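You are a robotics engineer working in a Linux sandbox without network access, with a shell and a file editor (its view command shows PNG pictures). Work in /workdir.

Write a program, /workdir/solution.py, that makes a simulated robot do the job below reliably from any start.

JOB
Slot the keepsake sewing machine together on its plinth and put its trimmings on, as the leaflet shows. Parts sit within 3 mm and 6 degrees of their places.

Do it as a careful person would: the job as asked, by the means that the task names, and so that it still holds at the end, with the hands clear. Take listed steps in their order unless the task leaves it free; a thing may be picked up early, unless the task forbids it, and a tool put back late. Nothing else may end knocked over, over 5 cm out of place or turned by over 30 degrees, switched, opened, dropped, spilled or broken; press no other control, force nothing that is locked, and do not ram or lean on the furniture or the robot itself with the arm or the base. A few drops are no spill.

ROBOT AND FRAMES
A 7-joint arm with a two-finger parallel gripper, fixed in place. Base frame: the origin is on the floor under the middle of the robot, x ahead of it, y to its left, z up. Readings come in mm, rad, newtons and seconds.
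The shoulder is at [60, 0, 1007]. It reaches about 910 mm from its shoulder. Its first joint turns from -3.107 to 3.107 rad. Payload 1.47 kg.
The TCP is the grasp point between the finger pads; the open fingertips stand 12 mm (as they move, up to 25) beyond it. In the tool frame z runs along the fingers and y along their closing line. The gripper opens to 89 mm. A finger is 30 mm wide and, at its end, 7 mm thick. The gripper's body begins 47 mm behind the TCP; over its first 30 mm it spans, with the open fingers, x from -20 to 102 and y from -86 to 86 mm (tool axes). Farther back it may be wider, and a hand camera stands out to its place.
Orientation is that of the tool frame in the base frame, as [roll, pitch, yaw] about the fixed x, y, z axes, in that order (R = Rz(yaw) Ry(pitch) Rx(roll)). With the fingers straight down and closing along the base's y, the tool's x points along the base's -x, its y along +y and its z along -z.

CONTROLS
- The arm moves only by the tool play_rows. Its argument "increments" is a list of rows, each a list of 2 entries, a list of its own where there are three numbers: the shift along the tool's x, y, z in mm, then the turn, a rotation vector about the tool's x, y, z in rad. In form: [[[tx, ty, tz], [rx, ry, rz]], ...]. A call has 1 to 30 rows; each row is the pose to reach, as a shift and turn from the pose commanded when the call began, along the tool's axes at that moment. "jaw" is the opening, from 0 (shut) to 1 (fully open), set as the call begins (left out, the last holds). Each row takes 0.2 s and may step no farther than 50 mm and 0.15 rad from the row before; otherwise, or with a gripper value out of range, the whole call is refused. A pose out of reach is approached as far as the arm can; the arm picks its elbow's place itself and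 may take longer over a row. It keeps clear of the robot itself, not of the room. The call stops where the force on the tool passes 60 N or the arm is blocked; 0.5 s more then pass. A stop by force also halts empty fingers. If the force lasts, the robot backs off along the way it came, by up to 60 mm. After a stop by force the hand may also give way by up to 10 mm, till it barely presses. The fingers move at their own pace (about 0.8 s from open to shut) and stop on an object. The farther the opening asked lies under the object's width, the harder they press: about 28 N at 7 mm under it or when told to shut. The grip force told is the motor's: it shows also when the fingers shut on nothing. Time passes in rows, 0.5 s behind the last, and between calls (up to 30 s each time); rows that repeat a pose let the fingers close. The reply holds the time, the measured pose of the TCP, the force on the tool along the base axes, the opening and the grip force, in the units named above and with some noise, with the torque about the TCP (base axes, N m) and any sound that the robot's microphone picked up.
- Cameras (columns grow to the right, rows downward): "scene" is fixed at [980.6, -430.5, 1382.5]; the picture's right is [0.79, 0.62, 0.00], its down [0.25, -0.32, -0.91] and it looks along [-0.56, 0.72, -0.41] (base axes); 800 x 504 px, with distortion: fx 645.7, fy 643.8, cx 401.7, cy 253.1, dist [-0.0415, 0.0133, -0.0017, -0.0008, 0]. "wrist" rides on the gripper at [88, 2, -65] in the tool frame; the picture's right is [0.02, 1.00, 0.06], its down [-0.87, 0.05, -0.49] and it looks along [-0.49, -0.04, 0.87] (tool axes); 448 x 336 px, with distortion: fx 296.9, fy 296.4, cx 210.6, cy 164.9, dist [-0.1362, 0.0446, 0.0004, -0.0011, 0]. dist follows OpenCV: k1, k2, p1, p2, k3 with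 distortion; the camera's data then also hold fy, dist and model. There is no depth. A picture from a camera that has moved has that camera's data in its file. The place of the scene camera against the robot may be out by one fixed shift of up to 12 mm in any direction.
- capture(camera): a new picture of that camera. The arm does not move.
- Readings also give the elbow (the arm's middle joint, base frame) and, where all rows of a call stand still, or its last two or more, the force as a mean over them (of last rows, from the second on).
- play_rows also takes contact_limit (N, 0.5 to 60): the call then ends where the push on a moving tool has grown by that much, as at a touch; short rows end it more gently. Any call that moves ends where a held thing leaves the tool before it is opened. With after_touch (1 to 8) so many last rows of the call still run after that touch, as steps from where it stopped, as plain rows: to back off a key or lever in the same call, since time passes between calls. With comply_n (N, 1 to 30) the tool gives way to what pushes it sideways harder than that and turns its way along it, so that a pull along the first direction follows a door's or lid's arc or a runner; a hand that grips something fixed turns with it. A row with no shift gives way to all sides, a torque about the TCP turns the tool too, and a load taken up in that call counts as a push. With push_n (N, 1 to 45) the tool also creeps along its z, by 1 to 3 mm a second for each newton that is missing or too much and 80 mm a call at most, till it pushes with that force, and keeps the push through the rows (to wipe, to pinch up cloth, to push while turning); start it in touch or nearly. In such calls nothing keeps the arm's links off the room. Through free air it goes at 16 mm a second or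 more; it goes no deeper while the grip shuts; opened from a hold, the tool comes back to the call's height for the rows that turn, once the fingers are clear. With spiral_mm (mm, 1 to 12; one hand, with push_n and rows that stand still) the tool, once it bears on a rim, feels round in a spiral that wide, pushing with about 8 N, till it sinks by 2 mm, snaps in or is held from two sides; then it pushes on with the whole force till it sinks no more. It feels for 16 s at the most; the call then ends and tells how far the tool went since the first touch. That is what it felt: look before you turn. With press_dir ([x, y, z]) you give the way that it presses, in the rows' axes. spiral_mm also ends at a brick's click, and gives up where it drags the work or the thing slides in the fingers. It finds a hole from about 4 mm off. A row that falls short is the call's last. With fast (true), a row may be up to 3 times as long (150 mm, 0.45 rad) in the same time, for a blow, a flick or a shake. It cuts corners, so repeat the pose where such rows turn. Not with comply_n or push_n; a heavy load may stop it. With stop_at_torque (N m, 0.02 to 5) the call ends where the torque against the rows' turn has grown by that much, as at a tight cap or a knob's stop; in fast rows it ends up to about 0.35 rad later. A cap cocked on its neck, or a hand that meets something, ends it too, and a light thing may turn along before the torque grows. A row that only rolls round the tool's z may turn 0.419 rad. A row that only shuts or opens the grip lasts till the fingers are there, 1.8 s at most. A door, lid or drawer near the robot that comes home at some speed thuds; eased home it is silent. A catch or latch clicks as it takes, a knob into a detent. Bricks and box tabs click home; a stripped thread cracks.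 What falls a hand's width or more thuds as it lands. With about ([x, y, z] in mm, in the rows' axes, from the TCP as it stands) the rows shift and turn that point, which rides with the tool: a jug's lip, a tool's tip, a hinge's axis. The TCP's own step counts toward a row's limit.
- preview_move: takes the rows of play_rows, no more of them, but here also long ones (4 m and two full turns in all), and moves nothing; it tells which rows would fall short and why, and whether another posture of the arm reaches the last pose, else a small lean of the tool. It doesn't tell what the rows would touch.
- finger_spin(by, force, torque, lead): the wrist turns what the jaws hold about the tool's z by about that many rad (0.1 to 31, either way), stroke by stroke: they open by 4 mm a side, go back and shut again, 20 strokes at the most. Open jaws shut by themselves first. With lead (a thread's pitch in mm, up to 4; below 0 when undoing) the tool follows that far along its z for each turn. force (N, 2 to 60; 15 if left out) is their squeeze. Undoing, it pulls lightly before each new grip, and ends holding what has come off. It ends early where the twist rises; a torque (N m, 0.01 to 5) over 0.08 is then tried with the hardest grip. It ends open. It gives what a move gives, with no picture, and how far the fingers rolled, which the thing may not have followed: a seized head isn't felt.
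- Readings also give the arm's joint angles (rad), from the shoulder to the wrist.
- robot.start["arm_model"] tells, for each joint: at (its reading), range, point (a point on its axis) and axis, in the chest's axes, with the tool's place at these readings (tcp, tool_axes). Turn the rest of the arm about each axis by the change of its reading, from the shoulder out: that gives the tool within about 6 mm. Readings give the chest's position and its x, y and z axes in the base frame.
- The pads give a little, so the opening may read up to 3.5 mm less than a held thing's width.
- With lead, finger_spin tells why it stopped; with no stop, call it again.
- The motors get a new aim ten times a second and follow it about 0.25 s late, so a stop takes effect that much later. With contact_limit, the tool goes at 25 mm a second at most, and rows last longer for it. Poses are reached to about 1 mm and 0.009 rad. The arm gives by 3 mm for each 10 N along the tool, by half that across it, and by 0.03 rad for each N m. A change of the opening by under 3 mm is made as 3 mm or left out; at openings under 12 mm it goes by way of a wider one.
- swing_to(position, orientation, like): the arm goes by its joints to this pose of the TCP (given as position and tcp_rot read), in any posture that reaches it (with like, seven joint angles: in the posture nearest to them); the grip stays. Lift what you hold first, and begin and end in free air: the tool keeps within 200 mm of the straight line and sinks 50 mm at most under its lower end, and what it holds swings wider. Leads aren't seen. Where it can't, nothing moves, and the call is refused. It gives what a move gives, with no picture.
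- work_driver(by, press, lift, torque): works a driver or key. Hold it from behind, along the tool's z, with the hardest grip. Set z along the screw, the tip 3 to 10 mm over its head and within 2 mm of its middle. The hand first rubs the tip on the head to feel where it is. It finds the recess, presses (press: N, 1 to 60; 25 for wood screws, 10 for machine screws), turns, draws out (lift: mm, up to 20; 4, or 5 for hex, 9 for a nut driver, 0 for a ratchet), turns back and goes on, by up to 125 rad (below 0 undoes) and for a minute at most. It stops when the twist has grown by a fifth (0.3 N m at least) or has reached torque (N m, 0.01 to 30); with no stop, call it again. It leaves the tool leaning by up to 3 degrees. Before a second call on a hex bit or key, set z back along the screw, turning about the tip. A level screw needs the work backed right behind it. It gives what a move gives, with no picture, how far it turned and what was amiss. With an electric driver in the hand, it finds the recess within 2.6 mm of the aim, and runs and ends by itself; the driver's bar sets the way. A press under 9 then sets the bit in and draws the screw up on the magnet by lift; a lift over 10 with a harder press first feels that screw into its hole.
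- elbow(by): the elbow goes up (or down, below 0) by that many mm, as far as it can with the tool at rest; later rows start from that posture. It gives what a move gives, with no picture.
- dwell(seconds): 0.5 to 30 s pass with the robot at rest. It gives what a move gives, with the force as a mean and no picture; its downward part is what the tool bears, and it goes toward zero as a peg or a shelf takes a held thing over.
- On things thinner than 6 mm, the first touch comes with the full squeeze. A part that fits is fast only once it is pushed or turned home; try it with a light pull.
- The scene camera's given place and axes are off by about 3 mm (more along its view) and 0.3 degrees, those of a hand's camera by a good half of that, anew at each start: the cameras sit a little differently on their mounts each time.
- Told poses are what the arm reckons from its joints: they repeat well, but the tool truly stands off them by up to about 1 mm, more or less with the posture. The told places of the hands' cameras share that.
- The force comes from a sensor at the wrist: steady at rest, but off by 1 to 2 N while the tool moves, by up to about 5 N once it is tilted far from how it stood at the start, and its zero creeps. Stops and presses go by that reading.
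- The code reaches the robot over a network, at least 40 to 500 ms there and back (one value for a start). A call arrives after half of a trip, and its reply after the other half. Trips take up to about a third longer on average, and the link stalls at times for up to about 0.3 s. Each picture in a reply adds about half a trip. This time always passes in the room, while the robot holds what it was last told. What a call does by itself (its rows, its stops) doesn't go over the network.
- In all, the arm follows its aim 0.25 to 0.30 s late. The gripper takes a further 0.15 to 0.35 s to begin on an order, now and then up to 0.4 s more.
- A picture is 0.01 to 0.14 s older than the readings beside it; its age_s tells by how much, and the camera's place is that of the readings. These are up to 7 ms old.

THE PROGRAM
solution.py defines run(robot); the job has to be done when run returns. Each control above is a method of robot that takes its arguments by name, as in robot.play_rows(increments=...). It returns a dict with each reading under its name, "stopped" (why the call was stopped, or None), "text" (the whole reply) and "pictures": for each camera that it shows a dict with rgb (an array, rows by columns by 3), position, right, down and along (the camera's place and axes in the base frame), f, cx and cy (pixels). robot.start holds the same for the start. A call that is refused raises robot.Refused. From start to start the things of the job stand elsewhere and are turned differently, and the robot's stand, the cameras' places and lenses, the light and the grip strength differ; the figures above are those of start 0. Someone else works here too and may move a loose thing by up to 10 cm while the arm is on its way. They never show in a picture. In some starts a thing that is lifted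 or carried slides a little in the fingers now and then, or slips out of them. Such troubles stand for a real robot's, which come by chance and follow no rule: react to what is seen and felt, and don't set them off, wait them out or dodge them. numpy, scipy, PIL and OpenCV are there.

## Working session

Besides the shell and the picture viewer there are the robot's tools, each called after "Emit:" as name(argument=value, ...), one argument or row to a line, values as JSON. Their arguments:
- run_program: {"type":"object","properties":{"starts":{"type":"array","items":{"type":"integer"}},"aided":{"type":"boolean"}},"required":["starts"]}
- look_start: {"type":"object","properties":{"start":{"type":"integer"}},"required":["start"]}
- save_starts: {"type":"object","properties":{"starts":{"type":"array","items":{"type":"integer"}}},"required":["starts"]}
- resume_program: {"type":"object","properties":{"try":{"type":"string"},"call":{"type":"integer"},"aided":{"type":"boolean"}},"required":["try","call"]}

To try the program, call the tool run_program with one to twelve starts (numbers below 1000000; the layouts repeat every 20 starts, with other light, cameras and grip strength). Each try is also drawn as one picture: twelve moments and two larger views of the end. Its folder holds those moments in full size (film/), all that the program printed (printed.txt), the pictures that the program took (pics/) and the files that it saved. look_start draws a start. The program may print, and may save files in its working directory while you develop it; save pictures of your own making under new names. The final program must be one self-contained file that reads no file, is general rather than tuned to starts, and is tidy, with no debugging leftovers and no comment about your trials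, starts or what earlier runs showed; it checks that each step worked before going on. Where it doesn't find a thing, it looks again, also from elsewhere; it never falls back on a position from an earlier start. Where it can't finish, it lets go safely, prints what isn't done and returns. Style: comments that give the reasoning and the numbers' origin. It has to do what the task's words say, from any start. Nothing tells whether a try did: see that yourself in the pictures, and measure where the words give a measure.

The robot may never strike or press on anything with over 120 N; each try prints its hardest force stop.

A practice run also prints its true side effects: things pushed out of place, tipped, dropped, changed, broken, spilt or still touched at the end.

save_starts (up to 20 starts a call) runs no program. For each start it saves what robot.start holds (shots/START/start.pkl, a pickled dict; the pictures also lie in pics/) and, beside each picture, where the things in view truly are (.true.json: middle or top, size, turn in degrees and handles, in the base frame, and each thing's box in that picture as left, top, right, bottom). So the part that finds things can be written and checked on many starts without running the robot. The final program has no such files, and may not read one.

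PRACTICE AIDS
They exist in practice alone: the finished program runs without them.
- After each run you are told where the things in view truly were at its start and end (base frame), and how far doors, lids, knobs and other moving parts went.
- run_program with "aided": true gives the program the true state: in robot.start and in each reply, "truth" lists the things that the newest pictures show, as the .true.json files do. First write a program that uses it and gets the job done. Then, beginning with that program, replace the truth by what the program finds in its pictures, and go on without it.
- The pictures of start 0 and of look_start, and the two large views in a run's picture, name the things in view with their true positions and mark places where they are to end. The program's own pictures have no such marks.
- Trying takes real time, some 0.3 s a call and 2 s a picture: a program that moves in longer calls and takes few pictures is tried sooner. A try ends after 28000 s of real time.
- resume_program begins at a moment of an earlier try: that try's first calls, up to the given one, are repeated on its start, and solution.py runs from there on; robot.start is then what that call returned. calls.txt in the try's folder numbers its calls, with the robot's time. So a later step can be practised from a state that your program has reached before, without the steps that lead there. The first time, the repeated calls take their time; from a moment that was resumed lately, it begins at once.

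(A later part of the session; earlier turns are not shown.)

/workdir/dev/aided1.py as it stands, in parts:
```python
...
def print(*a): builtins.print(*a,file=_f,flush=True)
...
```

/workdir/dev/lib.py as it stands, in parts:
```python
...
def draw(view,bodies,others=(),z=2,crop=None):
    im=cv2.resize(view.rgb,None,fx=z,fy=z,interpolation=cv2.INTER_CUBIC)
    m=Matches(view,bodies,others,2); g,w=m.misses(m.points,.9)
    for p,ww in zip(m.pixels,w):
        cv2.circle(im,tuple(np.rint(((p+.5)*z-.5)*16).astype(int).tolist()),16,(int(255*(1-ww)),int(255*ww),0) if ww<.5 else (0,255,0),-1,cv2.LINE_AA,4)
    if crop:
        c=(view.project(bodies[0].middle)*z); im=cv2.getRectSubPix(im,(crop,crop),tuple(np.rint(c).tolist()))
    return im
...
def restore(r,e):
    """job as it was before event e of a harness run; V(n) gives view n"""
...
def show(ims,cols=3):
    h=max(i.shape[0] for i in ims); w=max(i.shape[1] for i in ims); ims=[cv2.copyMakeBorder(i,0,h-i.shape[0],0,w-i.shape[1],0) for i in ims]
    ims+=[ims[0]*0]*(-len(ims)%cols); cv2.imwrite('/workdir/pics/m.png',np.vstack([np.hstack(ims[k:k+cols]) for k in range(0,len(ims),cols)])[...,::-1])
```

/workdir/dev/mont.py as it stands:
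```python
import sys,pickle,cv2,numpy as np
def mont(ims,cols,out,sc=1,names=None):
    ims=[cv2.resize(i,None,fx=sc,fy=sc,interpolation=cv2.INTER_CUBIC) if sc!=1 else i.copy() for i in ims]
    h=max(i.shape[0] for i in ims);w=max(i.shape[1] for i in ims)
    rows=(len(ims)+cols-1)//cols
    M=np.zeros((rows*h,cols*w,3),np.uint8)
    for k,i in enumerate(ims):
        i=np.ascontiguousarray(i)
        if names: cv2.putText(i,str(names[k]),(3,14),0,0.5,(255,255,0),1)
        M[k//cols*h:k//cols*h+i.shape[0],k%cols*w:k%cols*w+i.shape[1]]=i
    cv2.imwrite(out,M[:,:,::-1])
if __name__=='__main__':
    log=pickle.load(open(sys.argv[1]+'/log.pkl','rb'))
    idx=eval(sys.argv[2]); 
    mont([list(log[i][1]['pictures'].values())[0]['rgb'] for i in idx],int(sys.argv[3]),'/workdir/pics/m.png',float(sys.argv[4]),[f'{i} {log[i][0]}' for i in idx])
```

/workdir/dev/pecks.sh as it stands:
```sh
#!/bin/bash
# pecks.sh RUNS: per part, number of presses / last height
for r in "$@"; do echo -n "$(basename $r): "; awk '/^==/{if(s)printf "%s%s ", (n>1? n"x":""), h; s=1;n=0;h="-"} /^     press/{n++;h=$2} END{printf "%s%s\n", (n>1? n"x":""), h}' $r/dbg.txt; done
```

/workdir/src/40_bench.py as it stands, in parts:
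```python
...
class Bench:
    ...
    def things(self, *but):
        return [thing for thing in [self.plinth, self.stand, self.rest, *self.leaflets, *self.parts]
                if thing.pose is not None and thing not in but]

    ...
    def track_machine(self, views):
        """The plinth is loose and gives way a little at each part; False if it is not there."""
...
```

```bash
cd /workdir; grep -n "== heart" -A32 runs/026_start119/dbg.txt | cut -c1-160; cat dev/lib.py; sed -n 100,118p src/50_job.py
```

```text
275:== heart sign t=1087 real=1302 [ 0.3  0.4  0.7  2.2 -0.5  0.6 -2.5]
276-  [e196 p206] transfer heart sign -> plinth cost 1.7 w52 open58 lean 0.31 room 4.0
277-     ! elbow ['out of reach, approached as far as the arm can: row 1'] None z=856
278-  [e198 p208] track heart sign True 0.63 err[ 0.3 -1.   2. ] t0/0
279-  [e197 p208] pick gap 51.1 (12s)
280-  [e199 p210] check_hold  [0.53, 0.54] [ 0.1 -0.1  0.  -0.2] err[-0.   0.6  2.1] t0/0
281-  [e200 p210] track_machine True 0.34 [-0.8  4.3 -0.6  0.1] err[-0.4  2.2  0.3] t0/0
282-  [e201 p212] check_hold  [0.5, 0.5] [-0.  -0.  -0.1 -0.1] err[0.3 0.7 2.3] t0/0
283-  [e202 p212] track_machine True 0.27 [-0.6  1.1  1.3  0.1] err[-1.1  3.3  1.6] t0/0
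284-     press 10.3 (10.6, [0, 0, 0]) (10.3, [0, 1, 1])
285-  [e203 p214] check_hold SLID [0.32, 0.42] [-2.4 -0.  -0.9 -7.5] err[ 0.3 -0.1  1.2] t7/7
286-  [e204 p214] track_machine True 0.31 [0.1 0.1 0.1 0.1] err[-0.9  2.4  1.7] t0/0
287-     press 9.0 (9.4, [0, 0, 0]) (9.0, [0, 0, 0])
288-  [e205 p216] check_hold  [0.31, 0.47] [-0.6 -0.1 -1.7 -5.7] err[0.  0.5 1.1] t0/5
289-  [e206 p216] track_machine True 0.31 [-0.1 -0.2 -0.4 -0.2] err[-1.   2.2  1.3] t0/0
290-     press 9.3 (9.5, [0, 0, 2]) (9.3, [0, 1, 0])
291-  [e207 p218] check_hold SLID [0.22, 0.45] [ -2.6  -0.   -3.7 -15.9] err[-0.1  0.2  1.9] t16/16
292-  [e208 p218] track_machine True 0.32 [ 0.3 -0.1  0.3  0. ] err[-0.7  2.1  1.6] t0/0
293-     press 10.7 (10.8, [0, 0, 1]) (10.7, [0, 0, 1])
294-  [e209 p220] check_hold  [0.4, 0.45] [ 0.7 -0.  -4.8 -6.6] err[-0.3  0.3  1.7] t0/1
295-  [e210 p220] track_machine True 0.34 [-0.3 -0.7 -0.2 -0.1] err[-1.   1.4  1.4] t0/0
296-     press 8.8 (9.8, [0, 0, 0]) (8.7, [0, 0, 0]) (8.8, [1, -1, 2])
297-  [e211 p222] check_hold SLID [0.36, 0.43] [ 2.6 -0.  -3.9 -3.6] err[0.5 0.3 6.2] t4/4
298-  [e212 p222] track_machine True 0.35 [-0.6 -0.1  0.1 -0.1] err[-1.6  2.3  1.5] t0/0
299-     press 14.3 (13.9, [0, 0, 0]) (14.3, [0, -1, 1])
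300-  [e213 p224] check_hold  [0.44, 0.44] [ 1.7 -0.  -1.2 -0.1] err[-0.2 -0.   6.2] t0/0
301-  [e214 p224] track_machine True 0.39 [-0.9 -0.5  0.1 -0. ] err[-1.5  1.8  1.6] t0/0
302-     press 14.9 (15.1, [0, 0, 1]) (14.4, [0, 0, 1]) (14.9, [0, -1, 2])
303-  [e215 p226] check_hold  [0.43, 0.43] [ 1.6 -0.  -0.7 -0.1] err[-0.6 -0.5  5.8] t0/1
304-  [e216 p226] track_machine True 0.39 [ 0.   0.2 -0.  -0. ] err[-1.4  1.9  1.6] t0/0
305-     press 4.8 (13.5, [0, 0, 0]) (12.8, [0, 1, 0]) (4.9, [0, 0, 2]) (4.8, [0, 1, 1])
306-     TRUTH moved slotted plinth [-3.  1.  0.] tilt 0
307-     TRUTH moved pink head plate [-3.  0.  0.] tilt 0
"""exec the src files into one namespace for offline work"""
import pickle,glob,sys,time,json,os
sys.path.insert(0,'/workdir/dev')
from mont import mont
for _p in sorted(glob.glob('/workdir/src/*.py')): exec(compile(open(_p).read(),_p,'exec'))
np.set_printoptions(precision=2,suppress=True,linewidth=170)
RUNS=sorted(glob.glob('/workdir/runs/009_*'))+['/workdir/runs/008_start%d'%i for i in (20,24,29)]
def load(r): return pickle.load(open(r+'/log.pkl','rb'))
MODELS={'plinth':PLINTH,'machine side':SIDE,'head plate':HEAD_PLATE,'hand wheel':WHEEL,'heart sign':SIGN,'spool deck':DECK,'yellow mini':KINDS['yellow spool'].solids,'purple mini':KINDS['purple spool'].solids,'pincushion':PINCUSHION,'thimble':THIMBLE,'parts stand':STAND,'grey rest':REST}
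def tb(t,name,solids,s,flip=0):
    b=Body(name,solids,None,s); b.pose=upright(*t['centre'],np.radians(t['yaw'])+flip)@pose(-(b.low+b.high)/2*s); b.tilt=t['tilt']; return b
def tscale(rep):
    g=lambda n:[t for t in rep['truth'] if n in t['name']]
    return (g('plinth')[0]['size'][0]+g('plinth')[0]['size'][1]+g('machine side')[0]['size'][0]+g('machine side')[0]['size'][2])/(270+138+99)
def tbodies(rep,s): return [tb(t,k,m,s) for t in rep['truth'] for k,m in MODELS.items() if k in t['name']]
class FakeRobot:
    def __init__(s,start): s.start=start
def mkviews(log):
    arm=Arm(FakeRobot(log[0][1])); D=dict(log)
    cams={'wrist':Camera(D['over1']['pictures']['wrist'],True),'scene':Camera(log[0][1]['pictures']['scene'],False)}
    cache={}
    def V(n):
        if n not in cache:
            rep=D[n]; arm.state=rep; k=list(rep['pictures'])[0]
            v=View(cams[k],rep['pictures'][k],arm.hand(round(arm.gap)).at(arm.pose)); v.rgb=rep['pictures'][k]['rgb']; v.rep=rep; v.name=n; cache[n]=v
        return cache[n]
    return arm,cams,V
def draw(view,bodies,others=(),z=2,crop=None):
    im=cv2.resize(view.rgb,None,fx=z,fy=z,interpolation=cv2.INTER_CUBIC)
    m=Matches(view,bodies,others,2); g,w=m.misses(m.points,.9)
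    for p,ww in zip(m.pixels,w):
        cv2.circle(im,tuple(np.rint(((p+.5)*z-.5)*16).astype(int).tolist()),16,(int(255*(1-ww)),int(255*ww),0) if ww<.5 else (0,255,0),-1,cv2.LINE_AA,4)
    if crop:
        c=(view.project(bodies[0].middle)*z); im=cv2.getRectSubPix(im,(crop,crop),tuple(np.rint(c).tolist()))
    return im
def rel(a,b): d=inv(a)@b; return np.r_[d[:3,3],np.degrees(turn_of(d))]
KEY={'plinth':'wood','machine side':'teal','head plate':'pink','hand wheel':'gold','heart sign':'red','spool deck':'cream','yellow mini':'yellow','purple mini':'purple','pincushion':'plush','thimble':'silver','parts stand':'grey','grey rest':'grey'}
def restore(r,e):
    """job as it was before event e of a harness run; V(n) gives view n"""
    r='/workdir/runs/'+r; log=load(r); ev=pickle.load(open(r+'/events.pkl','rb'))[e]
    job=Job(FakeRobot(log[0][1])); b=job.bench; b.level=ev['level']; job.held=ev['held']
    for t,p in zip([b.plinth,b.stand,b.rest]+b.parts,ev['poses']): t.pose=p; t.scale=ev['scale']
    for n,f in ev['fix'].items(): b.cameras[n].fix=f
    b.leaflets=[Body('leaflet',LEAFLET,*l) for l in ev.get('leaflets',[])]; b.rest.scale=ev.get('rest',.93)
    for c in b.cameras.values(): c.paper=ev.get('paper',PAPER)
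    if ev.get('bare'): g=grid((0,0,0),480); b.bare=g-g[0,0]+ev['bare'][0],np.unpackbits(ev['bare'][1]).reshape(320,320)>0
    if 'leaflet' in ev and (T:=[t for _,r in log for t in r.get('truth',[]) if 'leaflet' in t['name']]):
        T=T[0]; b.leaflets=[Body('leaflet',LEAFLET,upright(*T['centre'][:2],ev['level'],np.radians(T['yaw']))@upright(0,-T['size'][1]/2),T['size'][0]/420)]
    b.machine+=[b.parts[i] for i in ev['built']]; b.arm.state=ev['state']
    def V(n):
        rep=log[n][1]; old=b.arm.state; b.arm.state=rep; k=list(rep['pictures'])[0]
        v=b.view(k,rep['pictures'][k]); v.rgb=rep['pictures'][k]['rgb']; v.rep=rep; b.arm.state=old; return v
    return job,b,V,ev,log
def show(ims,cols=3):
    h=max(i.shape[0] for i in ims); w=max(i.shape[1] for i in ims); ims=[cv2.copyMakeBorder(i,0,h-i.shape[0],0,w-i.shape[1],0) for i in ims]
    ims+=[ims[0]*0]*(-len(ims)%cols); cv2.imwrite('/workdir/pics/m.png',np.vstack([np.hstack(ims[k:k+cols]) for k in range(0,len(ims),cols)])[...,::-1])
        return None

    def nudge(self):
        """How to push a hemmed-in part into the open, and not off the table: (the hand's pose at the start, the way), or None."""
        part, skin = self.part, self.part.skin()
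        fences = [other for other in self.others if other.skin(6)[:, 2].max() > part.lowest + 2]

        def freedom(way):
            gaps = [min(fence.distance(skin + step * way).min() for fence in fences) for step in np.linspace(5, STROKE - 5, 5)]
            return min(gaps[-1], 20) + 3 * min(0, *gaps) + 60 * (self.bench.table_share(part.middle + [2 * STROKE * way])[0] - 1)

        for way in sorted((upright(yaw=heading)[:3, 0] for heading in HEADINGS), key=freedom, reverse=True):
            if freedom(way) > -10 and (start := self.stroke(way)) is not None:
                return start, way
        return None

    def transfer(self, target):
        """The grip that suits best both where the part lies and at the target: (grip, the part's pose for it), or None."""
        part, alone = self.part, self.part.at(np.eye(4))
```

```bash
cd /workdir && cat src/20_kit.py
```

```text
# -------------------------------------------------------------------- the kit
# Outlines measured in rectified close-up pictures, for a plinth of 170 x 100.  The whole kit
# shares one scale, which is measured on the plinth.  A part's origin lies where it bears on its seat.

PLATE = 4.0           # thickness of all the flat parts
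BOARD = 16.0          # thickness of the plinth and of the parts stand
SLOT = 2.2            # half the width of a slot or notch


def notch(x, mouth, end):
    """Corners of a notch with its 2 x 4 lead-in, in anticlockwise order of the plate's outline."""
    way = np.sign(end - mouth)
    half = [(SLOT + 2, mouth), (SLOT, mouth + 4 * way), (SLOT, end)]
    return [(x - way * dx, z) for dx, z in half] + [(x + way * dx, z) for dx, z in half[::-1]]


def tab(x0, x1):
    return [(x0, 0), (x0, -9.5), (x0 + 1.5, -11), (x1 - 1.5, -11), (x1, -9.5), (x1, 0)]


def slot(x, y, length):
    return rectangle(x - length / 2 - 0.2, x + length / 2 + 0.2, y - SLOT, y + SLOT)


def peg(radius, foot, shoulder, tip_radius, top, x, y):
    return Turned([(radius, foot, "walnut"), (radius, shoulder, "walnut"), (tip_radius, top, "walnut"), (0, top)], x, y)


def spool(thread):
    return [Turned([(0, 0, "dark"), (2.7, 0, "beech"), (9.1, 0, "beech"), (8.5, 2, thread),
                    (9.1, 22, "beech"), (2.7, 22, "dark"), (0, 22)])]


PLINTH = [
    Slab(rectangle(-85, 85, -50, 50), BOARD, upright(z=-BOARD / 2), "wood",
         holes=[slot(x, y, length) for x, length in ((-40, 20), (35, 34)) for y in (2, 26)] + [slot(0, -34, 28)]),
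    peg(6.5, 0, 6, 2.7, 12, 60, -28), peg(2.5, 0, 7, 1, 9, -60, -28)]
SIDE = [Slab(
    outline((-62, 0), *tab(-50, -30), *tab(18, 52), (62, 0), (62, 12, 3), (56, 12, 3), (56, 56, 5), (76, 56, 4),
            (76, 76, 4), *notch(67, 76, 66), (56, 76, 3), (56, 82, 3), (34, 82), (34, 86), (32, 88), (12, 88), (10, 86),
            (10, 82), (-29.5, 82), (-32.5, 84), *notch(-46, 84, 72), (-60, 84, 3), (-60, 38, 3), (-48, 38), (-48, 21),
            (-54, 21), (-54, 17), (-44, 17), (-44, 38), (-32, 38, 3), (-32, 56, 4), (22, 56, 5), (22, 12, 5), (-62, 12, 3)),
    PLATE, ON_EDGE, "teal", "cream")]
HEAD_PLATE = [Slab(
    outline((-23, -14), *notch(-12, -14, 0), *notch(12, -14, 0), (23, -14), (23, 28, 12), (-23, 28, 12)),
    PLATE, ON_EDGE, "pink", "cream")]
WHEEL = [Slab(
    outline(*notch(-12, -18, 0)[1:], *notch(12, -18, 0)[:-1], *arc(0, 4, 26, -0.93, np.pi + 0.93)),
    PLATE, ON_EDGE, "black", "cream",
    marks=[(outline(*arc(0, 4, 23, -0.85, np.pi + 0.85), *arc(0, 4, 20.5, np.pi + 0.8, -0.8)), "gold", "black")])]
HUB = (0, 0, 4)
SIGN = [Slab(
    outline((-27, 0, 8), *tab(-14, 14), (27, 0, 8), (27, 30, 8), (-27, 30, 8)), PLATE, ON_EDGE, "red", "cream")]
DECK = [
    Slab(rectangle(-27, 27, -23, 23), PLATE, upright(z=PLATE / 2), "cream", holes=[slot(0, -12, 24), slot(0, 12, 24)]),
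    peg(2, 4, 19.5, 0.7, 22, -15, 0), peg(2, 4, 19.5, 0.7, 22, 15, 0)]
THIMBLE = [Turned([(0, 0, "dark"), (7.2, 0, "silver"), (9.2, 0, "silver"), (8.4, 3, "silver"), (7.6, 18, "silver"),
                   (6.6, 20.2, None), (6.1, 21, "silver"), (0, 21)])]
PINCUSHION = [Turned([(0, 0, "dark"), (3.3, 0, "beech"), (14.5, 0, "beech"), (14.5, 12, "plush"), (15.8, 15, "plush"),
                      (14.9, 19.5, "plush"), (12.1, 23.4, "plush"), (7.8, 26.2, "plush"), (0, 27.5)])]
STAND = [Slab(rectangle(-80, 80, -100, 100), BOARD, upright(z=-BOARD / 2), "grey")]
REST = [Slab(rectangle(-40, 40, -8.3, 8.3), 13, upright(), "grey")]
# The leaflet's sheet leans back by 20 degrees on a prop, which all but touches the wall.
SHEET = Slab(rectangle(-210, 210, 0, 300), 2, pose((0, 0.7, 4.8), (np.radians(70), 0, 0)), "paper")
LEAFLET = [SHEET, Slab(outline((2, 0), (146, 0), (146, 283), (105, 283)), 416, ACROSS)]

# Turns that leave a part looking the same.
ONE_WAY = [np.eye(4)]
TWO_WAYS = [np.eye(4), HALF_TURN]
ANY_WAY = [upright(yaw=k * np.pi / 24) for k in range(48)]
EITHER_END = ANY_WAY + [turn @ pose((0, 0, 22), (0, np.pi, 0)) for turn in ANY_WAY]

# Where a part can be pinched: the point (x, z) between the pads, the way they close (across its
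# faces, along its x axis or along its height) and its width there.  The first pinch is the best.
FACES, ENDS, TALL = np.eye(4), upright(yaw=np.pi / 2), ON_EDGE
# Slots are a plate's places in the stand; a frail part buckles when it is squeezed hard edge to edge.
Kind = namedtuple("Kind", "solids colour twins pinches slots frail", defaults=[(), False])
SPOOL_PINCHES = [(0, 13, ENDS, 18), (0, 11, TALL, 22), (0, 18, ENDS, 18)]
KINDS = {
    "side": Kind(SIDE, "teal", ONE_WAY,
                 [(14, 69, FACES, PLATE), (-10, 73, FACES, PLATE), (39, 34, ENDS, 34), (42, 69, FACES, PLATE), (-8, 69, TALL, 26),
                  (-46, 46, ENDS, 28), (0, 6, FACES, PLATE), (-6, 41, TALL, 82), (48, 30, FACES, PLATE), (-50, 58, FACES, PLATE)],
                 [(0, 78, 0), (0, 28, 0)]),
    "head plate": Kind(HEAD_PLATE, "pink", TWO_WAYS,
                       [(0, 22, FACES, PLATE), (0, 8, ENDS, 46), (0, 7, TALL, 42), (0, -6, FACES, PLATE), (17, 8, FACES, PLATE)],
                       [(-44, -25, 2), (42, -25, 2)], frail=True),
    "hand wheel": Kind(WHEEL, "gold", TWO_WAYS,
                       [(0, 26, FACES, PLATE), (0, 4, ENDS, 52), (0, 6, TALL, 48), (0, -10, FACES, PLATE), (20, 6, FACES, PLATE)],
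                       [(-44, -25, 6), (42, -25, 6)]),
    "heart sign": Kind(SIGN, "red", TWO_WAYS,
                       [(0, 16, ENDS, 54), (0, 22, FACES, PLATE), (0, 9.5, TALL, 41), (0, -3, FACES, PLATE), (21, 15, FACES, PLATE)],
                       [(0, -78, 0)]),
    "spool deck": Kind(DECK, "cream", TWO_WAYS,
                       [(0, 14, ENDS, 34), (0, 2, ENDS, 54), (0, 2, FACES, 46), (15, 14, FACES, 4), (23, 2, TALL, PLATE)]),
    "yellow spool": Kind(spool("yellow"), "yellow", EITHER_END, SPOOL_PINCHES),
    "purple spool": Kind(spool("purple"), "purple", EITHER_END, SPOOL_PINCHES),
    "thimble": Kind(THIMBLE, "silver", ANY_WAY, [(0, 12, ENDS, 17.5), (0, 10.5, TALL, 21), (0, 17, ENDS, 16), (0, 3, ENDS, 18)]),
    "pincushion": Kind(PINCUSHION, "plush", ANY_WAY, [(0, 13, ENDS, 31.5), (0, 13.7, TALL, 27.5), (0, 5, ENDS, 29)]),
}

# The leaflet's steps 2 to 7 (step 1 is the plinth itself): the part, its seat on the plinth as
# (x, y, z, yaw), and how far above its seat it first meets its slot, notch or pin.
STEPS = [
    ("side", (0, 26, 0, 0), 11),
    ("side", (0, 2, 0, 0), 11),
    ("head plate", (-46, 14, 72, np.pi / 2), 26),
    ("hand wheel", (67, 14, 66, np.pi / 2), 28),
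    ("spool deck", (22, 14, 82, 0), 6),
    ("yellow spool", (7, 14, 86, 0), 18),
    ("purple spool", (37, 14, 86, 0), 18),
    ("thimble", (60, -28, 0, 0), 12),
    ("pincushion", (-60, -28, 0, 0), 9),
    ("heart sign", (0, -34, 0, 0), 11),
]


class Part(Body):
    def __init__(self, name, seat, entry):
        self.kind, self.seat, self.entry = KINDS[name], seat, entry
        super().__init__(name, self.kind.solids, colour=self.kind.colour)
```

```bash
cd /workdir/dev && sed -n 262,275p ../runs/026_start119/dbg.txt | cut -c1-150; cat > /tmp/a.py <<'E'
from lib import *
ims=[]
for e in (200,202,204):
    job,b,V,ev,log=restore('026_start119',e)
    v=V(ev['args'][0][0]); 
    ims.append(draw(v,b.machine,b.things(*b.machine),1.5))
    b.track_machine([v])
    ims.append(draw(v,b.machine,b.things(*b.machine),1.5))
    print([ (t['name'],t['centre'],t['tilt'],t['yaw']) for t in v.rep['truth']])
show(ims[:4],2)
E
PYTHONPATH=. python3 /tmp/a.py; cat ../src/25_sight.py
```

```text
  [e185 p198] sits True 0.41 [ 0.7 -1.4 -0.6 -1.2  0.1 -0. ] err[-0.9 -1.3  2.1] t0/0
== pincushion t=1042 real=1265 [ 0.8  0.3 -0.1  2.2  0.2  0.6  2.7]
  [e187 p198] transfer pincushion -> plinth cost 0.3 w30 open40 lean 0.16 room 4.0
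  [e189 p200] track pincushion True 0.47 err[ 1.7 -0.8  0.3] t0/0
  [e188 p200] pick gap 29.2 (9s)
     ! elbow ['out of reach, approached as far as the arm can: row 1'] None z=894
  [e190 p202] check_hold  [0.13, 0.13] [-0.9 -0.   1.   0. ] err[-0.2 -0.4  1. ] t0/0
  [e191 p202] track_machine True 0.47 [-0.2 -0.1 -2.4  0.1] err[ 0.2 -1.6 -0.2] t0/0
  [e192 p204] check_hold  [0.15, 0.16] [-0.8 -0.1  1.2  0. ] err[-0.3 -0.7  0.3] t0/0
  [e193 p204] track_machine True 0.37 [ 0.8 -0.8  0.1  0. ] err[ 0.9 -2.4 -0.1] t0/0
     press 0.1 (0.1, [0, 0, 1])
  [e195 p206] track_machine True 0.35 [-0.5 -0.6  1.   0.2] err[ 0.4 -2.1  0.9] t0/0
  [e194 p206] sits True 0.37 [ 0.7 -0.7  0.9  1.3 -1.3  0. ] err[-1.1 -2.1  1. ] t0/0
== heart sign t=1087 real=1302 [ 0.3  0.4  0.7  2.2 -0.5  0.6 -2.5]
# ---------------------------------------------------------------------- sight

# Tints as (log R/G, log B/G), less that of the leaflet's paper: this takes out shadows and colour cast.
# Colours that are not listed (dark, black, walnut) are told by being darker than their surroundings.
TINTS = {"paper": (0, 0), "grey": (-0.03, 0.05), "silver": (-0.015, 0.01), "cream": (0.05, -0.11), "wood": (0.18, -0.3),
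         "beech": (0.16, -0.27), "gold": (0.2, -0.6), "yellow": (0.19, -1.25), "teal": (-0.58, 0.06),
         "red": (0.85, 0), "pink": (0.49, 0.15), "plush": (0.59, 0.24), "purple": (0.28, 0.55)}
PAPER = (0.135, -0.145)       # the paper's usual tint against the blue table, till it is measured
FLAT = (5, 5, 0.3, 0.003, 0.003, 0.1)        # leeway of a pose (shift, turn) for a thing that stands on a known level
UNSURE = (8, 8, 8, 0.003, 0.003, 0.1)       # the same on a level yet to be found
FREE = (8, 8, 8, 0.25, 0.25, 0.25)
FIXED = (0, 0, 0, 0, 0, 0)


def camera_pose(picture):
    axes = np.array([picture["right"], picture["down"], picture["along"]]).T
    return pose(picture["position"], Rotation.from_matrix(axes).as_rotvec())


def tint_of(picture):
    logs = np.log(cv2.GaussianBlur(picture["rgb"].astype(np.float32), (0, 0), 0.7) + 6)
    return logs[..., ::2] - logs[..., 1:2], logs.mean(axis=2)


def compressed(tint):
    """Strong tints vary far more than pale ones; on this scale they vary by 0.2 (grey) to 0.5 (red)."""
    tint = np.asarray(tint, np.float32)
    return unit(tint) * np.arcsinh(norm(tint, axis=-1, keepdims=True) / 0.1)


def sample(image, pixels):
    pixels = pixels.astype(np.float32)
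    return cv2.remap(image, pixels[..., 0], pixels[..., 1], cv2.INTER_LINEAR, borderMode=cv2.BORDER_REPLICATE)


class Camera:
    """What is learnt about a camera: the tints of table and paper in it, and the error of its told pose."""

    def __init__(self, picture, on_hand):
        self.fix, self.on_hand, self.paper = np.eye(4), on_hand, PAPER
        tint, brightness = tint_of(picture)
        tint = tint[brightness > np.log(70)]
        counts, *bins = np.histogram2d(*tint.T, bins=100, range=[(-0.5, 0.5)] * 2)
        counts = ndimage.gaussian_filter(counts, 1)
        peaks = np.argwhere((counts == ndimage.maximum_filter(counts, 5)) & (counts > 0.001 * len(tint)))
        bluest = max(bins[0][peaks] + 0.005, key=lambda peak: peak[1] - peak[0])
        self.table_tint = np.median(tint[norm(tint - bluest, axis=1) < 0.03], axis=0)


class View:
    """One picture, with the hand as it stood then."""

    def __init__(self, camera, picture, hand):
        self.camera, self.told, self.hand = camera, camera_pose(picture), hand
        self.focal, self.centre = np.array([picture["f"], picture["fy"]]), np.array([picture["cx"], picture["cy"]])
        self.lens = picture["dist"]
        tint, self.brightness = tint_of(picture)
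        self.tint = tint - camera.table_tint
        self.size = np.array(self.brightness.shape[::-1])
        # Edges are located in channels that are linear in RGB, where blur does not shift them.
        red, green, blue = cv2.split(cv2.GaussianBlur(picture["rgb"].astype(np.float32), (0, 0), 0.6))
        self.channels = cv2.merge([(red + green + blue) / 3, 1.5 * (red - green), 1.5 * (blue - green)])

    @property
    def pose(self):
        return self.told @ self.camera.fix

    @property
    def eye(self):
        return self.pose[:3, 3]

    def pixel_size(self, point):
        return norm(point - self.eye) / self.focal[0]

    def project(self, points):
        local = apply(inv(self.pose), points)
        x, y = np.moveaxis(np.clip(local[..., :2] / np.maximum(local[..., 2:], 1), -1.4, 1.4), -1, 0)
        k1, k2, p1, p2, k3 = self.lens
        r2 = x * x + y * y
        gain = 1 + r2 * (k1 + r2 * (k2 + r2 * k3))
        return self.centre + self.focal * np.stack([x * gain + 2 * p1 * x * y + p2 * (r2 + 2 * x * x),
                                                    y * gain + 2 * p2 * x * y + p1 * (r2 + 2 * y * y)], axis=-1)

    def frames(self, pixels):
        return np.all((pixels > 3) & (pixels < self.size - 4), axis=-1)

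    def sees(self, points, things):
        seen = self.frames(self.project(points))
        for thing, margin in {self.hand: 1.0, **dict.fromkeys(things, -0.3)}.items():
            seen[seen] = ~thing.hides(points[seen], self.eye, margin)
        return seen

    def likeness(self, colour):
        """How well each pixel fits a colour, from 0 to 1."""
        return self.likeness_against(self.camera.paper, colour)

    @lru_cache(maxsize=96)
    def likeness_against(self, paper, colour):
        if colour not in TINTS and colour != "table":
            return 1 - np.exp(self.brightness - cv2.dilate(self.brightness, np.ones((13, 13))))
        tint = compressed(np.add(TINTS[colour], paper) if colour in TINTS else (0, 0))
        miss = np.sum((compressed(self.tint) - tint) ** 2, axis=2) / max(0.75, 0.6 * norm(tint) - 0.4) ** 2
        return 1 / (1 + miss) ** 2

    def edges(self, bodies, spacing):
        """Points on the bodies' edges, about `spacing` pixels apart, with directions and colours."""
        runs = []
        for body in bodies:
            step = 2 ** (round(2 * np.log2(spacing * self.pixel_size(body.middle))) / 2)
            runs += [(apply(place, points), along @ place[:3, :3].T, np.tile([left, right or ""], (len(points), 1)))
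                     for solid, place in body.placed()
                     for points, along, left, right in solid.edges(apply(inv(place), self.eye), step) if left]
        return [np.vstack(column) for column in zip(*runs)]

    def leftward(self, points, along):
        return unit(self.project(points + 0.1 * along) - self.project(points))[..., ::-1] * (1, -1)

    def agreement(self, left, right, colours):
        """How well the picture shows each edge's two colours at pixels (edges x tries x 2) on its two sides."""
        own, other = np.ones((2, 2, *left.shape[:2]), np.float32)
        for side, (here, there) in enumerate([(left, right), (right, left)]):
            for colour in set(colours[:, side]) - {""}:
                rows = colours[:, side] == colour
                own[side, rows], other[side, rows] = (sample(self.likeness(colour), at[rows]) for at in (here, there))
        return np.clip((own - other).sum(axis=0) + 0.4 * own[0] * own[1], 0, 1)


class Matches:
    """The visible model edges in a view, each with the picture's edges that lie across it."""

    def __init__(self, view, bodies, others, reach):
        points, along, colours = view.edges(bodies, 3)
        seen = view.sees(points, [*bodies, *others])
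        self.view, self.points = view, points[seen]
        self.pixels, self.normals = view.project(self.points), view.leftward(self.points, along[seen])
        self.offsets = self.weights = np.zeros((0, 1))
        if not seen.any():
            return
        steps = np.arange(-reach - 1.5, reach + 1.6, 0.5)
        normals = self.normals[:, None]
        lines = self.pixels[:, None] + steps[:, None] * normals
        strips = [sample(view.channels, lines + k * normals[..., ::-1] * (1, -1)) for k in (-1, 0, 1)]
        profile = np.mean(strips, axis=0)
        across = norm(profile[:, 4:] + profile[:, 3:-1] - profile[:, 1:-3] - profile[:, :-4], axis=2) / 3
        aslant = norm(strips[2] - strips[0], axis=2)[:, 3:-3] / 2
        before, peak, after = across[:, :-2], across[:, 1:-1], across[:, 2:]
        self.offsets = steps[3:-3] + np.clip(0.25 * (after - before) / np.maximum(2 * peak - before - after, 1e-6), -0.25, 0.25)
        faint = 1.5 + 0.012 * profile[:, 3:-3, 0]         # slope of grain and of soft shadows, in grey levels a pixel
        strength = (peak >= before) * (peak > after) * peak ** 2 / (peak ** 2 + 3 * aslant ** 2 + faint ** 2)
        fitting = view.agreement(lines[:, 3:-3] + 1.8 * normals, lines[:, 3:-3] - 1.8 * normals, colours[seen])
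        self.weights = strength * np.sqrt(fitting)

    def misses(self, points, blur):
        """For the points as they now lie: how far off the likeliest edge is, in pixels, and how sure that is."""
        gaps = self.offsets - np.sum((self.view.project(points) - self.pixels) * self.normals, axis=1)[:, None]
        weights = self.weights * np.exp(-0.5 * (gaps / blur) ** 2)
        best = np.arange(len(gaps)), weights.argmax(axis=1)
        return gaps[best], weights[best]


def refine(bodies, views, others, leeway, growth=0.0, cameras=None, reach=5, axes=np.eye(3)):
    """Move the bodies as one till their edges meet the pictures' edges (robust Gauss-Newton).

    `leeway` (along `axes`), `growth` and the leeways in `cameras` are the expected errors of the
    bodies' pose, of their scale and of the cameras' poses.  `reach` is the first search width in pixels.
    """
    cameras = cameras or {}
    spread = np.concatenate([leeway, [growth], *cameras.values()])
    total = np.zeros(len(spread))
    for blur in (reach / 2, reach / 3, 1.2, 0.8):
        matches = [Matches(view, bodies, others, 2 * blur + 1) for view in views]
        in_model = [apply(inv(bodies[0].pose), m.points) / bodies[0].scale for m in matches]
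        # The fingers tie the hand's camera to the hand, also along the tool, which turning the hand cannot.
        fingers = [Matches(view, [view.hand], [], 2 * blur + 1) for view in views if view.camera in cameras and view.camera.on_hand]
        for _ in range(4):
            pivot = bodies[0].middle
            normal, pull = np.eye(len(spread)), -total
            for match, model_points in itertools.zip_longest(matches + fingers, in_model):
                view, points = match.view, match.points if match in fingers else bodies[0].point(model_points)
                misses, weights = match.misses(points, blur)
                nudged = view.project(points + 0.01 * np.eye(3)[:, None]) - view.project(points)
                slope = np.sum(nudged * match.normals, axis=2).T / 0.01
                columns = [slope @ axes, np.cross(points - pivot, slope) @ axes,
                           np.sum(slope * (points - bodies[0].pose[:3, 3]), axis=1, keepdims=True)]
                for camera in cameras:
                    frame = -view.pose[:3, :3] * (camera is view.camera)
                    columns += [slope @ frame, np.cross(points - view.eye, slope) @ frame]
                jacobian = np.hstack(columns) * spread
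                jacobian[:, :7] *= match in matches
                weighted = jacobian.T * weights / blur ** 2
                normal, pull = normal + weighted @ jacobian, pull + weighted @ misses
            step = np.linalg.solve(normal, pull)
            total, step = total + step, step * spread
            motion = pose(axes @ step[:3]) @ about(pivot, axes @ step[3:6])
            for body in bodies:
                body.pose, body.scale = motion @ body.pose, body.scale * (1 + step[6])
            for camera, change in zip(cameras, step[7:].reshape(-1, 6)):
                camera.fix = camera.fix @ pose(change[:3], change[3:])


def evidence(bodies, views, others):
    """For each visible point of the bodies' edges, how well the pictures bear it out."""
    matches = [Matches(view, bodies, others, 2) for view in views]
    return np.concatenate([match.misses(match.points, 0.9)[1] for match in matches])


def support(bodies, views, others):
    """The share of the bodies' visible edges that the pictures bear out; 0 if hardly any are visible."""
    weights = evidence(bodies, views, others)
    return weights.sum() / (len(weights) + 10)Traceback (most recent call last):
  File "/tmp/a.py", line 1, in <module>
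    from lib import *
  File "/workdir/dev/lib.py", line 4, in <module>
    from mont import mont
  File "/workdir/dev/mont.py", line 1, in <module>
    import sys,pickle,cv2,numpy as np
ModuleNotFoundError: No module named 'cv2'
```

View /workdir/pics/m.png

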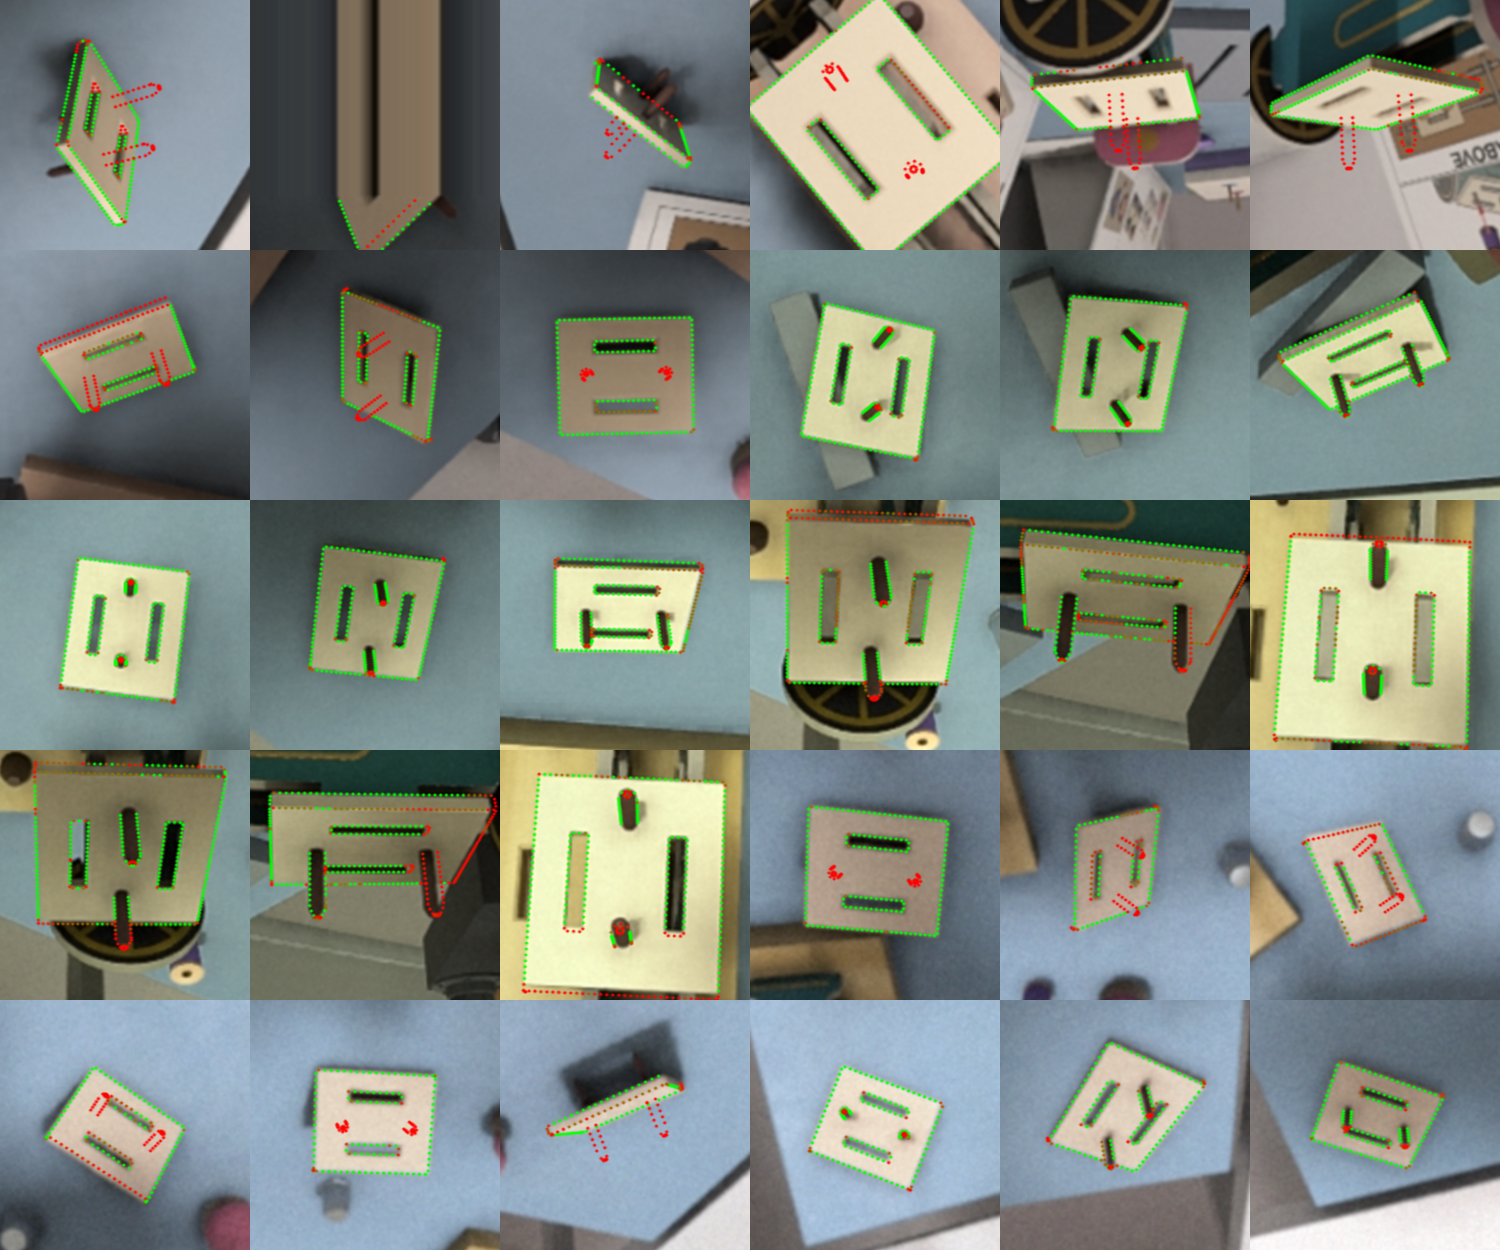

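```bash
cd /workdir/dev && cp /tmp/a.py a.py && python3 a.py
```

```text
[('slotted plinth', [443.0, 407.0, 752.0], 0, -38.0), ('machine side', [450.0, 405.0, 791.0], 0, -38.0), ('machine side', [464.0, 423.0, 791.0], 0, -38.0), ('pink head plate', [417.0, 445.0, 829.0], 0, 52.0), ('hand wheel', [501.0, 379.0, 822.0], 0, 52.0), ('heart sign', [423.0, 379.0, 850.0], 0, -38.0), ('spool deck', [468.0, 405.0, 842.0], 0, 142.0), ('yellow miniature spool', [456.0, 415.0, 846.0], 0, -1.0), ('purple miniature spool', [479.0, 396.0, 846.0], 0, -111.0), ('pink pincushion', [383.0, 422.0, 767.0], 0, 22.0), ('silver thimble', [472.0, 351.0, 764.0], 0, 148.0), ('grey parts stand', [319.0, 520.0, 747.0], 0, -49.0), ('keepsake leaflet', [630.0, 485.0, 881.0], 0, -53.0), ('grey rest', [618.0, 240.0, 745.0], 0, -65.0), ('small cream petal ring', [181.0, 639.0, 747.0], 0, 16.0)]
[('slotted plinth', [443.0, 407.0, 752.0], 0, -38.0), ('machine side', [450.0, 405.0, 791.0], 0, -38.0), ('machine side', [464.0, 423.0, 791.0], 0, -38.0), ('pink head plate', [417.0, 445.0, 829.0], 0, 52.0), ('hand wheel', [501.0, 379.0, 822.0], 0, 52.0), ('heart sign', [422.0, 383.0, 779.0], 0, -38.0), ('spool deck', [468.0, 405.0, 842.0], 0, 142.0), ('yellow miniature spool', [456.0, 415.0, 846.0], 0, -1.0), ('purple miniature spool', [479.0, 396.0, 846.0], 0, -111.0), ('pink pincushion', [383.0, 422.0, 767.0], 0, 22.0), ('silver thimble', [472.0, 351.0, 764.0], 0, 148.0), ('grey parts stand', [319.0, 520.0, 747.0], 0, -49.0), ('keepsake leaflet', [630.0, 485.0, 881.0], 0, -53.0), ('grey rest', [618.0, 240.0, 745.0], 0, -65.0), ('small cream petal ring', [181.0, 639.0, 747.0], 0, 16.0), ('leaf spray', [291.0, 709.0, 745.0], 0, -53.0)]
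[('slotted plinth', [443.0, 408.0, 752.0], 0, -38.0), ('machine side', [450.0, 405.0, 791.0], 0, -38.0), ('machine side', [464.0, 423.0, 791.0], 0, -38.0), ('pink head plate', [417.0, 445.0, 829.0], 0, 52.0), ('hand wheel', [501.0, 379.0, 822.0], 0, 52.0), ('heart sign', [421.0, 385.0, 781.0], 7, -38.0), ('spool deck', [468.0, 405.0, 842.0], 0, 142.0), ('yellow miniature spool', [456.0, 415.0, 846.0], 0, -1.0), ('purple miniature spool', [479.0, 396.0, 846.0], 0, -111.0), ('pink pincushion', [383.0, 422.0, 767.0], 0, 22.0), ('silver thimble', [472.0, 351.0, 764.0], 0, 148.0), ('grey parts stand', [319.0, 520.0, 747.0], 0, -49.0), ('keepsake leaflet', [630.0, 485.0, 881.0], 0, -53.0), ('grey rest', [618.0, 240.0, 745.0], 0, -65.0), ('small cream petal ring', [181.0, 639.0, 747.0], 0, 16.0), ('large red petal ring', [130.0, 707.0, 747.0], 0, -30.0)]
```

View /workdir/pics/m.png

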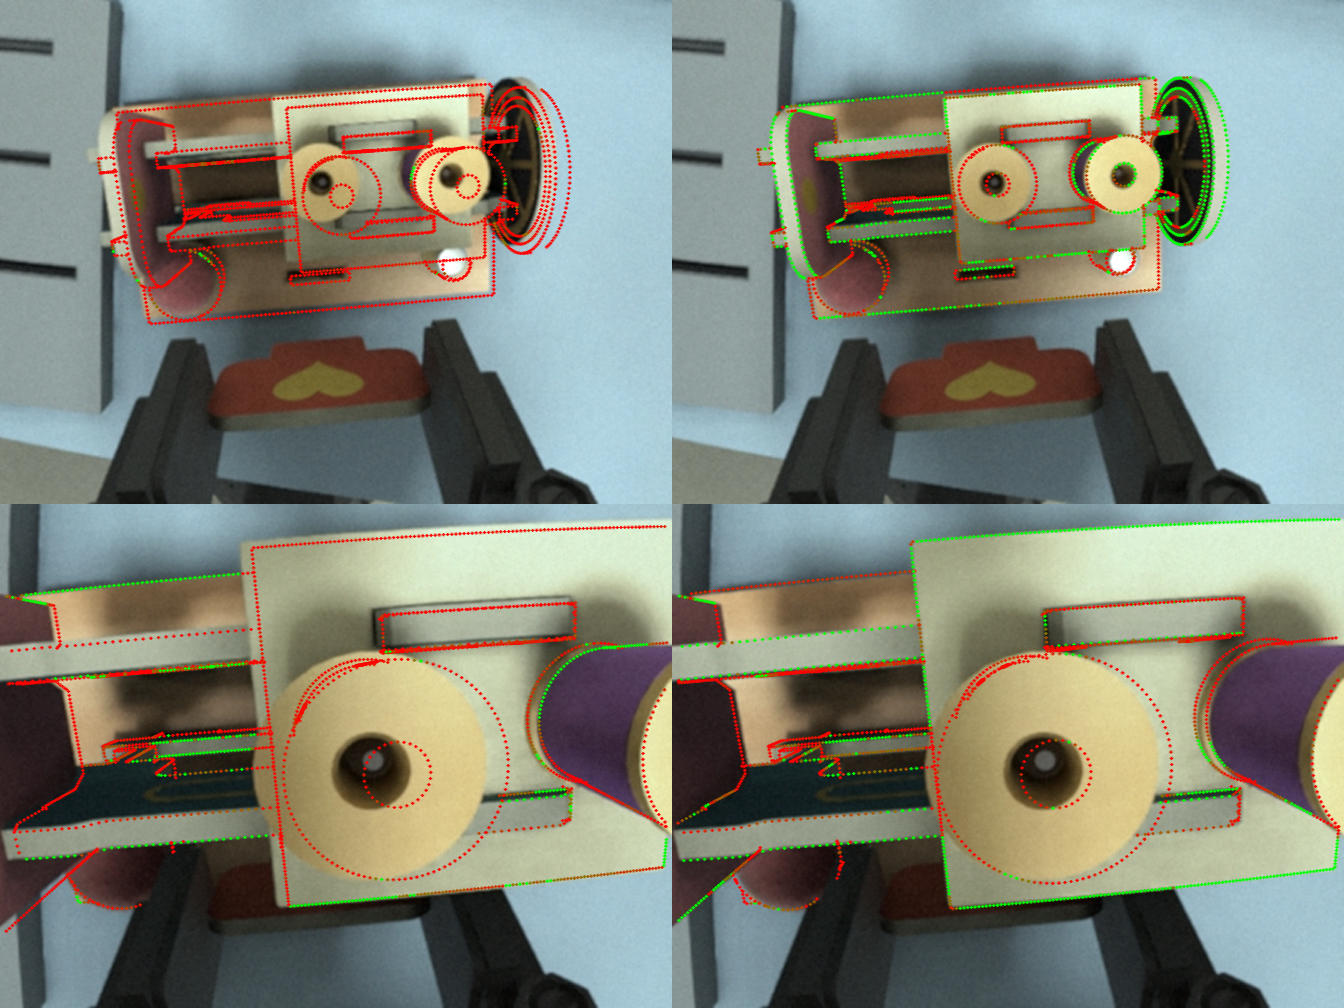

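```bash
cd /workdir/dev && cat p6.py; python3 p6.py 026_start119:301:9 | tail -40; sed -n 116,135p ../src/50_job.py; ./pecks.sh ../runs/018* ../runs/026_start11[458] ../runs/025* | cut -c1-200
```

```text
from lib import *
from collections import Counter
def why(P,place,grip,entry):
    hand,closed=place@grip.pose,round(grip.width)
    if lean_of(hand)>MOST_LEAN: return 'lean'
    if P.arm.slack(hand)<0: return 'slack'
    for k,(step,gap) in enumerate([(hand, closed)] + [(hand @ upright(z=-back), grip.opening) for back in (0, 20, 40)] + [(raised(hand, entry + 8), closed), (raised(hand, 60), closed), (raised(hand @ BACK_OFF, 40), grip.opening)]):
        if P.room(step,gap)<=0:
            sk=P.arm.skin(gap); pts=apply(step,sk)
            c=[((pts[:,2]-P.bench.level).min(),'table',(pts[:,2]).argmin()),(P.bench.wall_room(pts),'wall',0)]+[((d:=t.distance(pts)).min(),t.name,d.argmin()) for t in P.others]
            m=min(c); return f'{k}:{m[1]}:{"tip" if sk[m[2],2]>0 else "body"}'
    return 'ik' if not np.isfinite(P.rate(place,grip,entry,-np.inf)) else 'OK'
for a in sys.argv[1:]:
    r,e,i=a.split(':'); job,b,V,ev,log=restore(r,int(e)); p=b.parts[int(i)]; P=Planner(b,p); print(p.pose[2,:3]); p.pose=b.rested(p)
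    print(a,'lowest-level %.2f'%(p.lowest-b.level),'top dir vs radial %.2f'%wrap(np.arctan2(p.pose[1,2],p.pose[0,2])-b.arm.bearing(p.middle)),'r %.0f'%b.arm.radius(p.middle))
    for T in job.targets(p)[:2]:
        sources=[p.pose@t for t in p.kind.twins]; goals=[T.base.pose@q for q in T.poses]; C=Counter(); alone=p.at(np.eye(4))
        for g in grips_of(p,sources,goals):
            if alone.distance(apply(g.pose,b.arm.skin(g.opening))).min()<1.5: continue
            s=sorted(why(P,q,g,12) for q in sources); s='OK' if 'OK' in s else s[-1]
            if s=='0:table:tip': C[(round(g.width),s)]+=1; continue
            t=sorted(why(P,q,g,T.entry) for q in goals); t='OK' if 'OK' in t else t[-1]
            C[(round(g.width),s,t)]+=1
        print('  ',T.base.name,dict(C))
[ 0. -1. -0.]
026_start119:301:9 lowest-level 0.00 top dir vs radial -0.87 r 502
   plinth {(52, 'lean', 'slack'): 196, (52, 'lean', '0:pincushion:tip'): 128, (52, 'lean', '0:purple spool:body'): 4, (52, 'OK', 'slack'): 20, (52, 'OK', '0:pincushion:tip'): 4, (52, 'slack', '0:purple spool:body'): 4, (52, 'slack', '0:pincushion:tip'): 4}
   parts stand {(52, 'lean', 'OK'): 220, (52, 'lean', 'slack'): 72, (52, 'lean', '0:parts stand:tip'): 36, (52, 'OK', 'slack'): 20, (52, 'OK', '0:parts stand:tip'): 4, (52, 'slack', 'OK'): 8}
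    def transfer(self, target):
        """The grip that suits best both where the part lies and at the target: (grip, the part's pose for it), or None."""
        part, alone = self.part, self.part.at(np.eye(4))
        if part.round and 0.1 < tilt_of(part.pose) < 3:          # count its spin from where its x axis is level
            part.pose = part.pose @ upright(yaw=np.arctan2(-part.pose[2, 0], part.pose[2, 1]))
        sources = [part.pose @ twin for twin in part.kind.twins]
        goals = [target.base.pose @ place for place in target.poses]
        best, plan = -np.inf, None
        for grip in grips_of(part, sources, goals):
            if 3.7 - grip.cost < best:
                break
            if alone.distance(apply(grip.pose, self.arm.skin(grip.opening))).min() < 1.5:
                continue
            here, source = self.best_place(sources, grip, 12, best + grip.cost, yaw_of(self.arm.pose))
            if source is not None:
                there, _ = self.best_place(goals, grip, target.entry, best + grip.cost, yaw_of(source @ grip.pose))
                if min(here, there) - grip.cost > best:
                    best, plan = min(here, there) - grip.cost, (grip, source)
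        return plan

018_start80: 0.2 0.1 -0.2 -0.2 -0.3 -0.4 -0.8 -0.6 -0.1 0.0
018_start81: 0.1 0.0 0.1 0.0 -1.2 -0.7 -0.5 -1.3 0.1 0.4
018_start83: -0.0 -0.2 -1.3 -0.9 -0.5 0.2 -0.1 -0.5 0.6 -0.2
018_start84: 0.1 -0.9 -0.4 -0.8 -0.9 -0.0 -0.3 0.6 0.1 -0.2
018_start85: 5x0.7 6x-0.4 7x-1.2
018_start86: 0.8 0.4 -0.5 -0.7 2x-0.5 -0.3 -0.4 -0.5 -0.0 0.1
018_start88: 0.5 -0.9 -0.3 0.7 0.4 -0.6 -0.3 -0.2 -0.1 -0.3
018_start89: 0.6 1.1 -0.5 -0.3 -0.3 -0.9 -0.4 -0.2 0.8 0.0
018_start90: 1.0 0.1 0.3 0.1 -0.5 -1.0 -0.8 -0.3 0.2 0.3
018_start96: -0.2 0.2 0.5 -0.2 -0.5 -0.8 -0.9 -0.8 0.3 0.3
018_start97: 0.4 -0.6 -0.4 -0.3 -0.3 -0.2 -1.3 -0.2 -0.3 0.3
018_start98: 0.1 -0.4 -0.1 -0.7 0.2 -0.5 -0.2 0.0 1.3 0.5
026_start114: 1.2 -0.7 0.3 0.5 -0.3 -0.5 -0.7 -0.7 0.3 -0.2
026_start115: 0.3 1.5 0.2 0.2 -0.5 -0.8 -1.2 -1.2 0.6 -0.1
026_start118: 0.4 0.5 -0.1 0.3 -0.4 -0.1 -0.8 -0.1 0.4 -0.1
025_start106: 0.1 0.4 0.2 12x0.1 14x0.0
025_start108: 0.1 0.8 -0.4 -0.5 -0.4 -0.0 -
```

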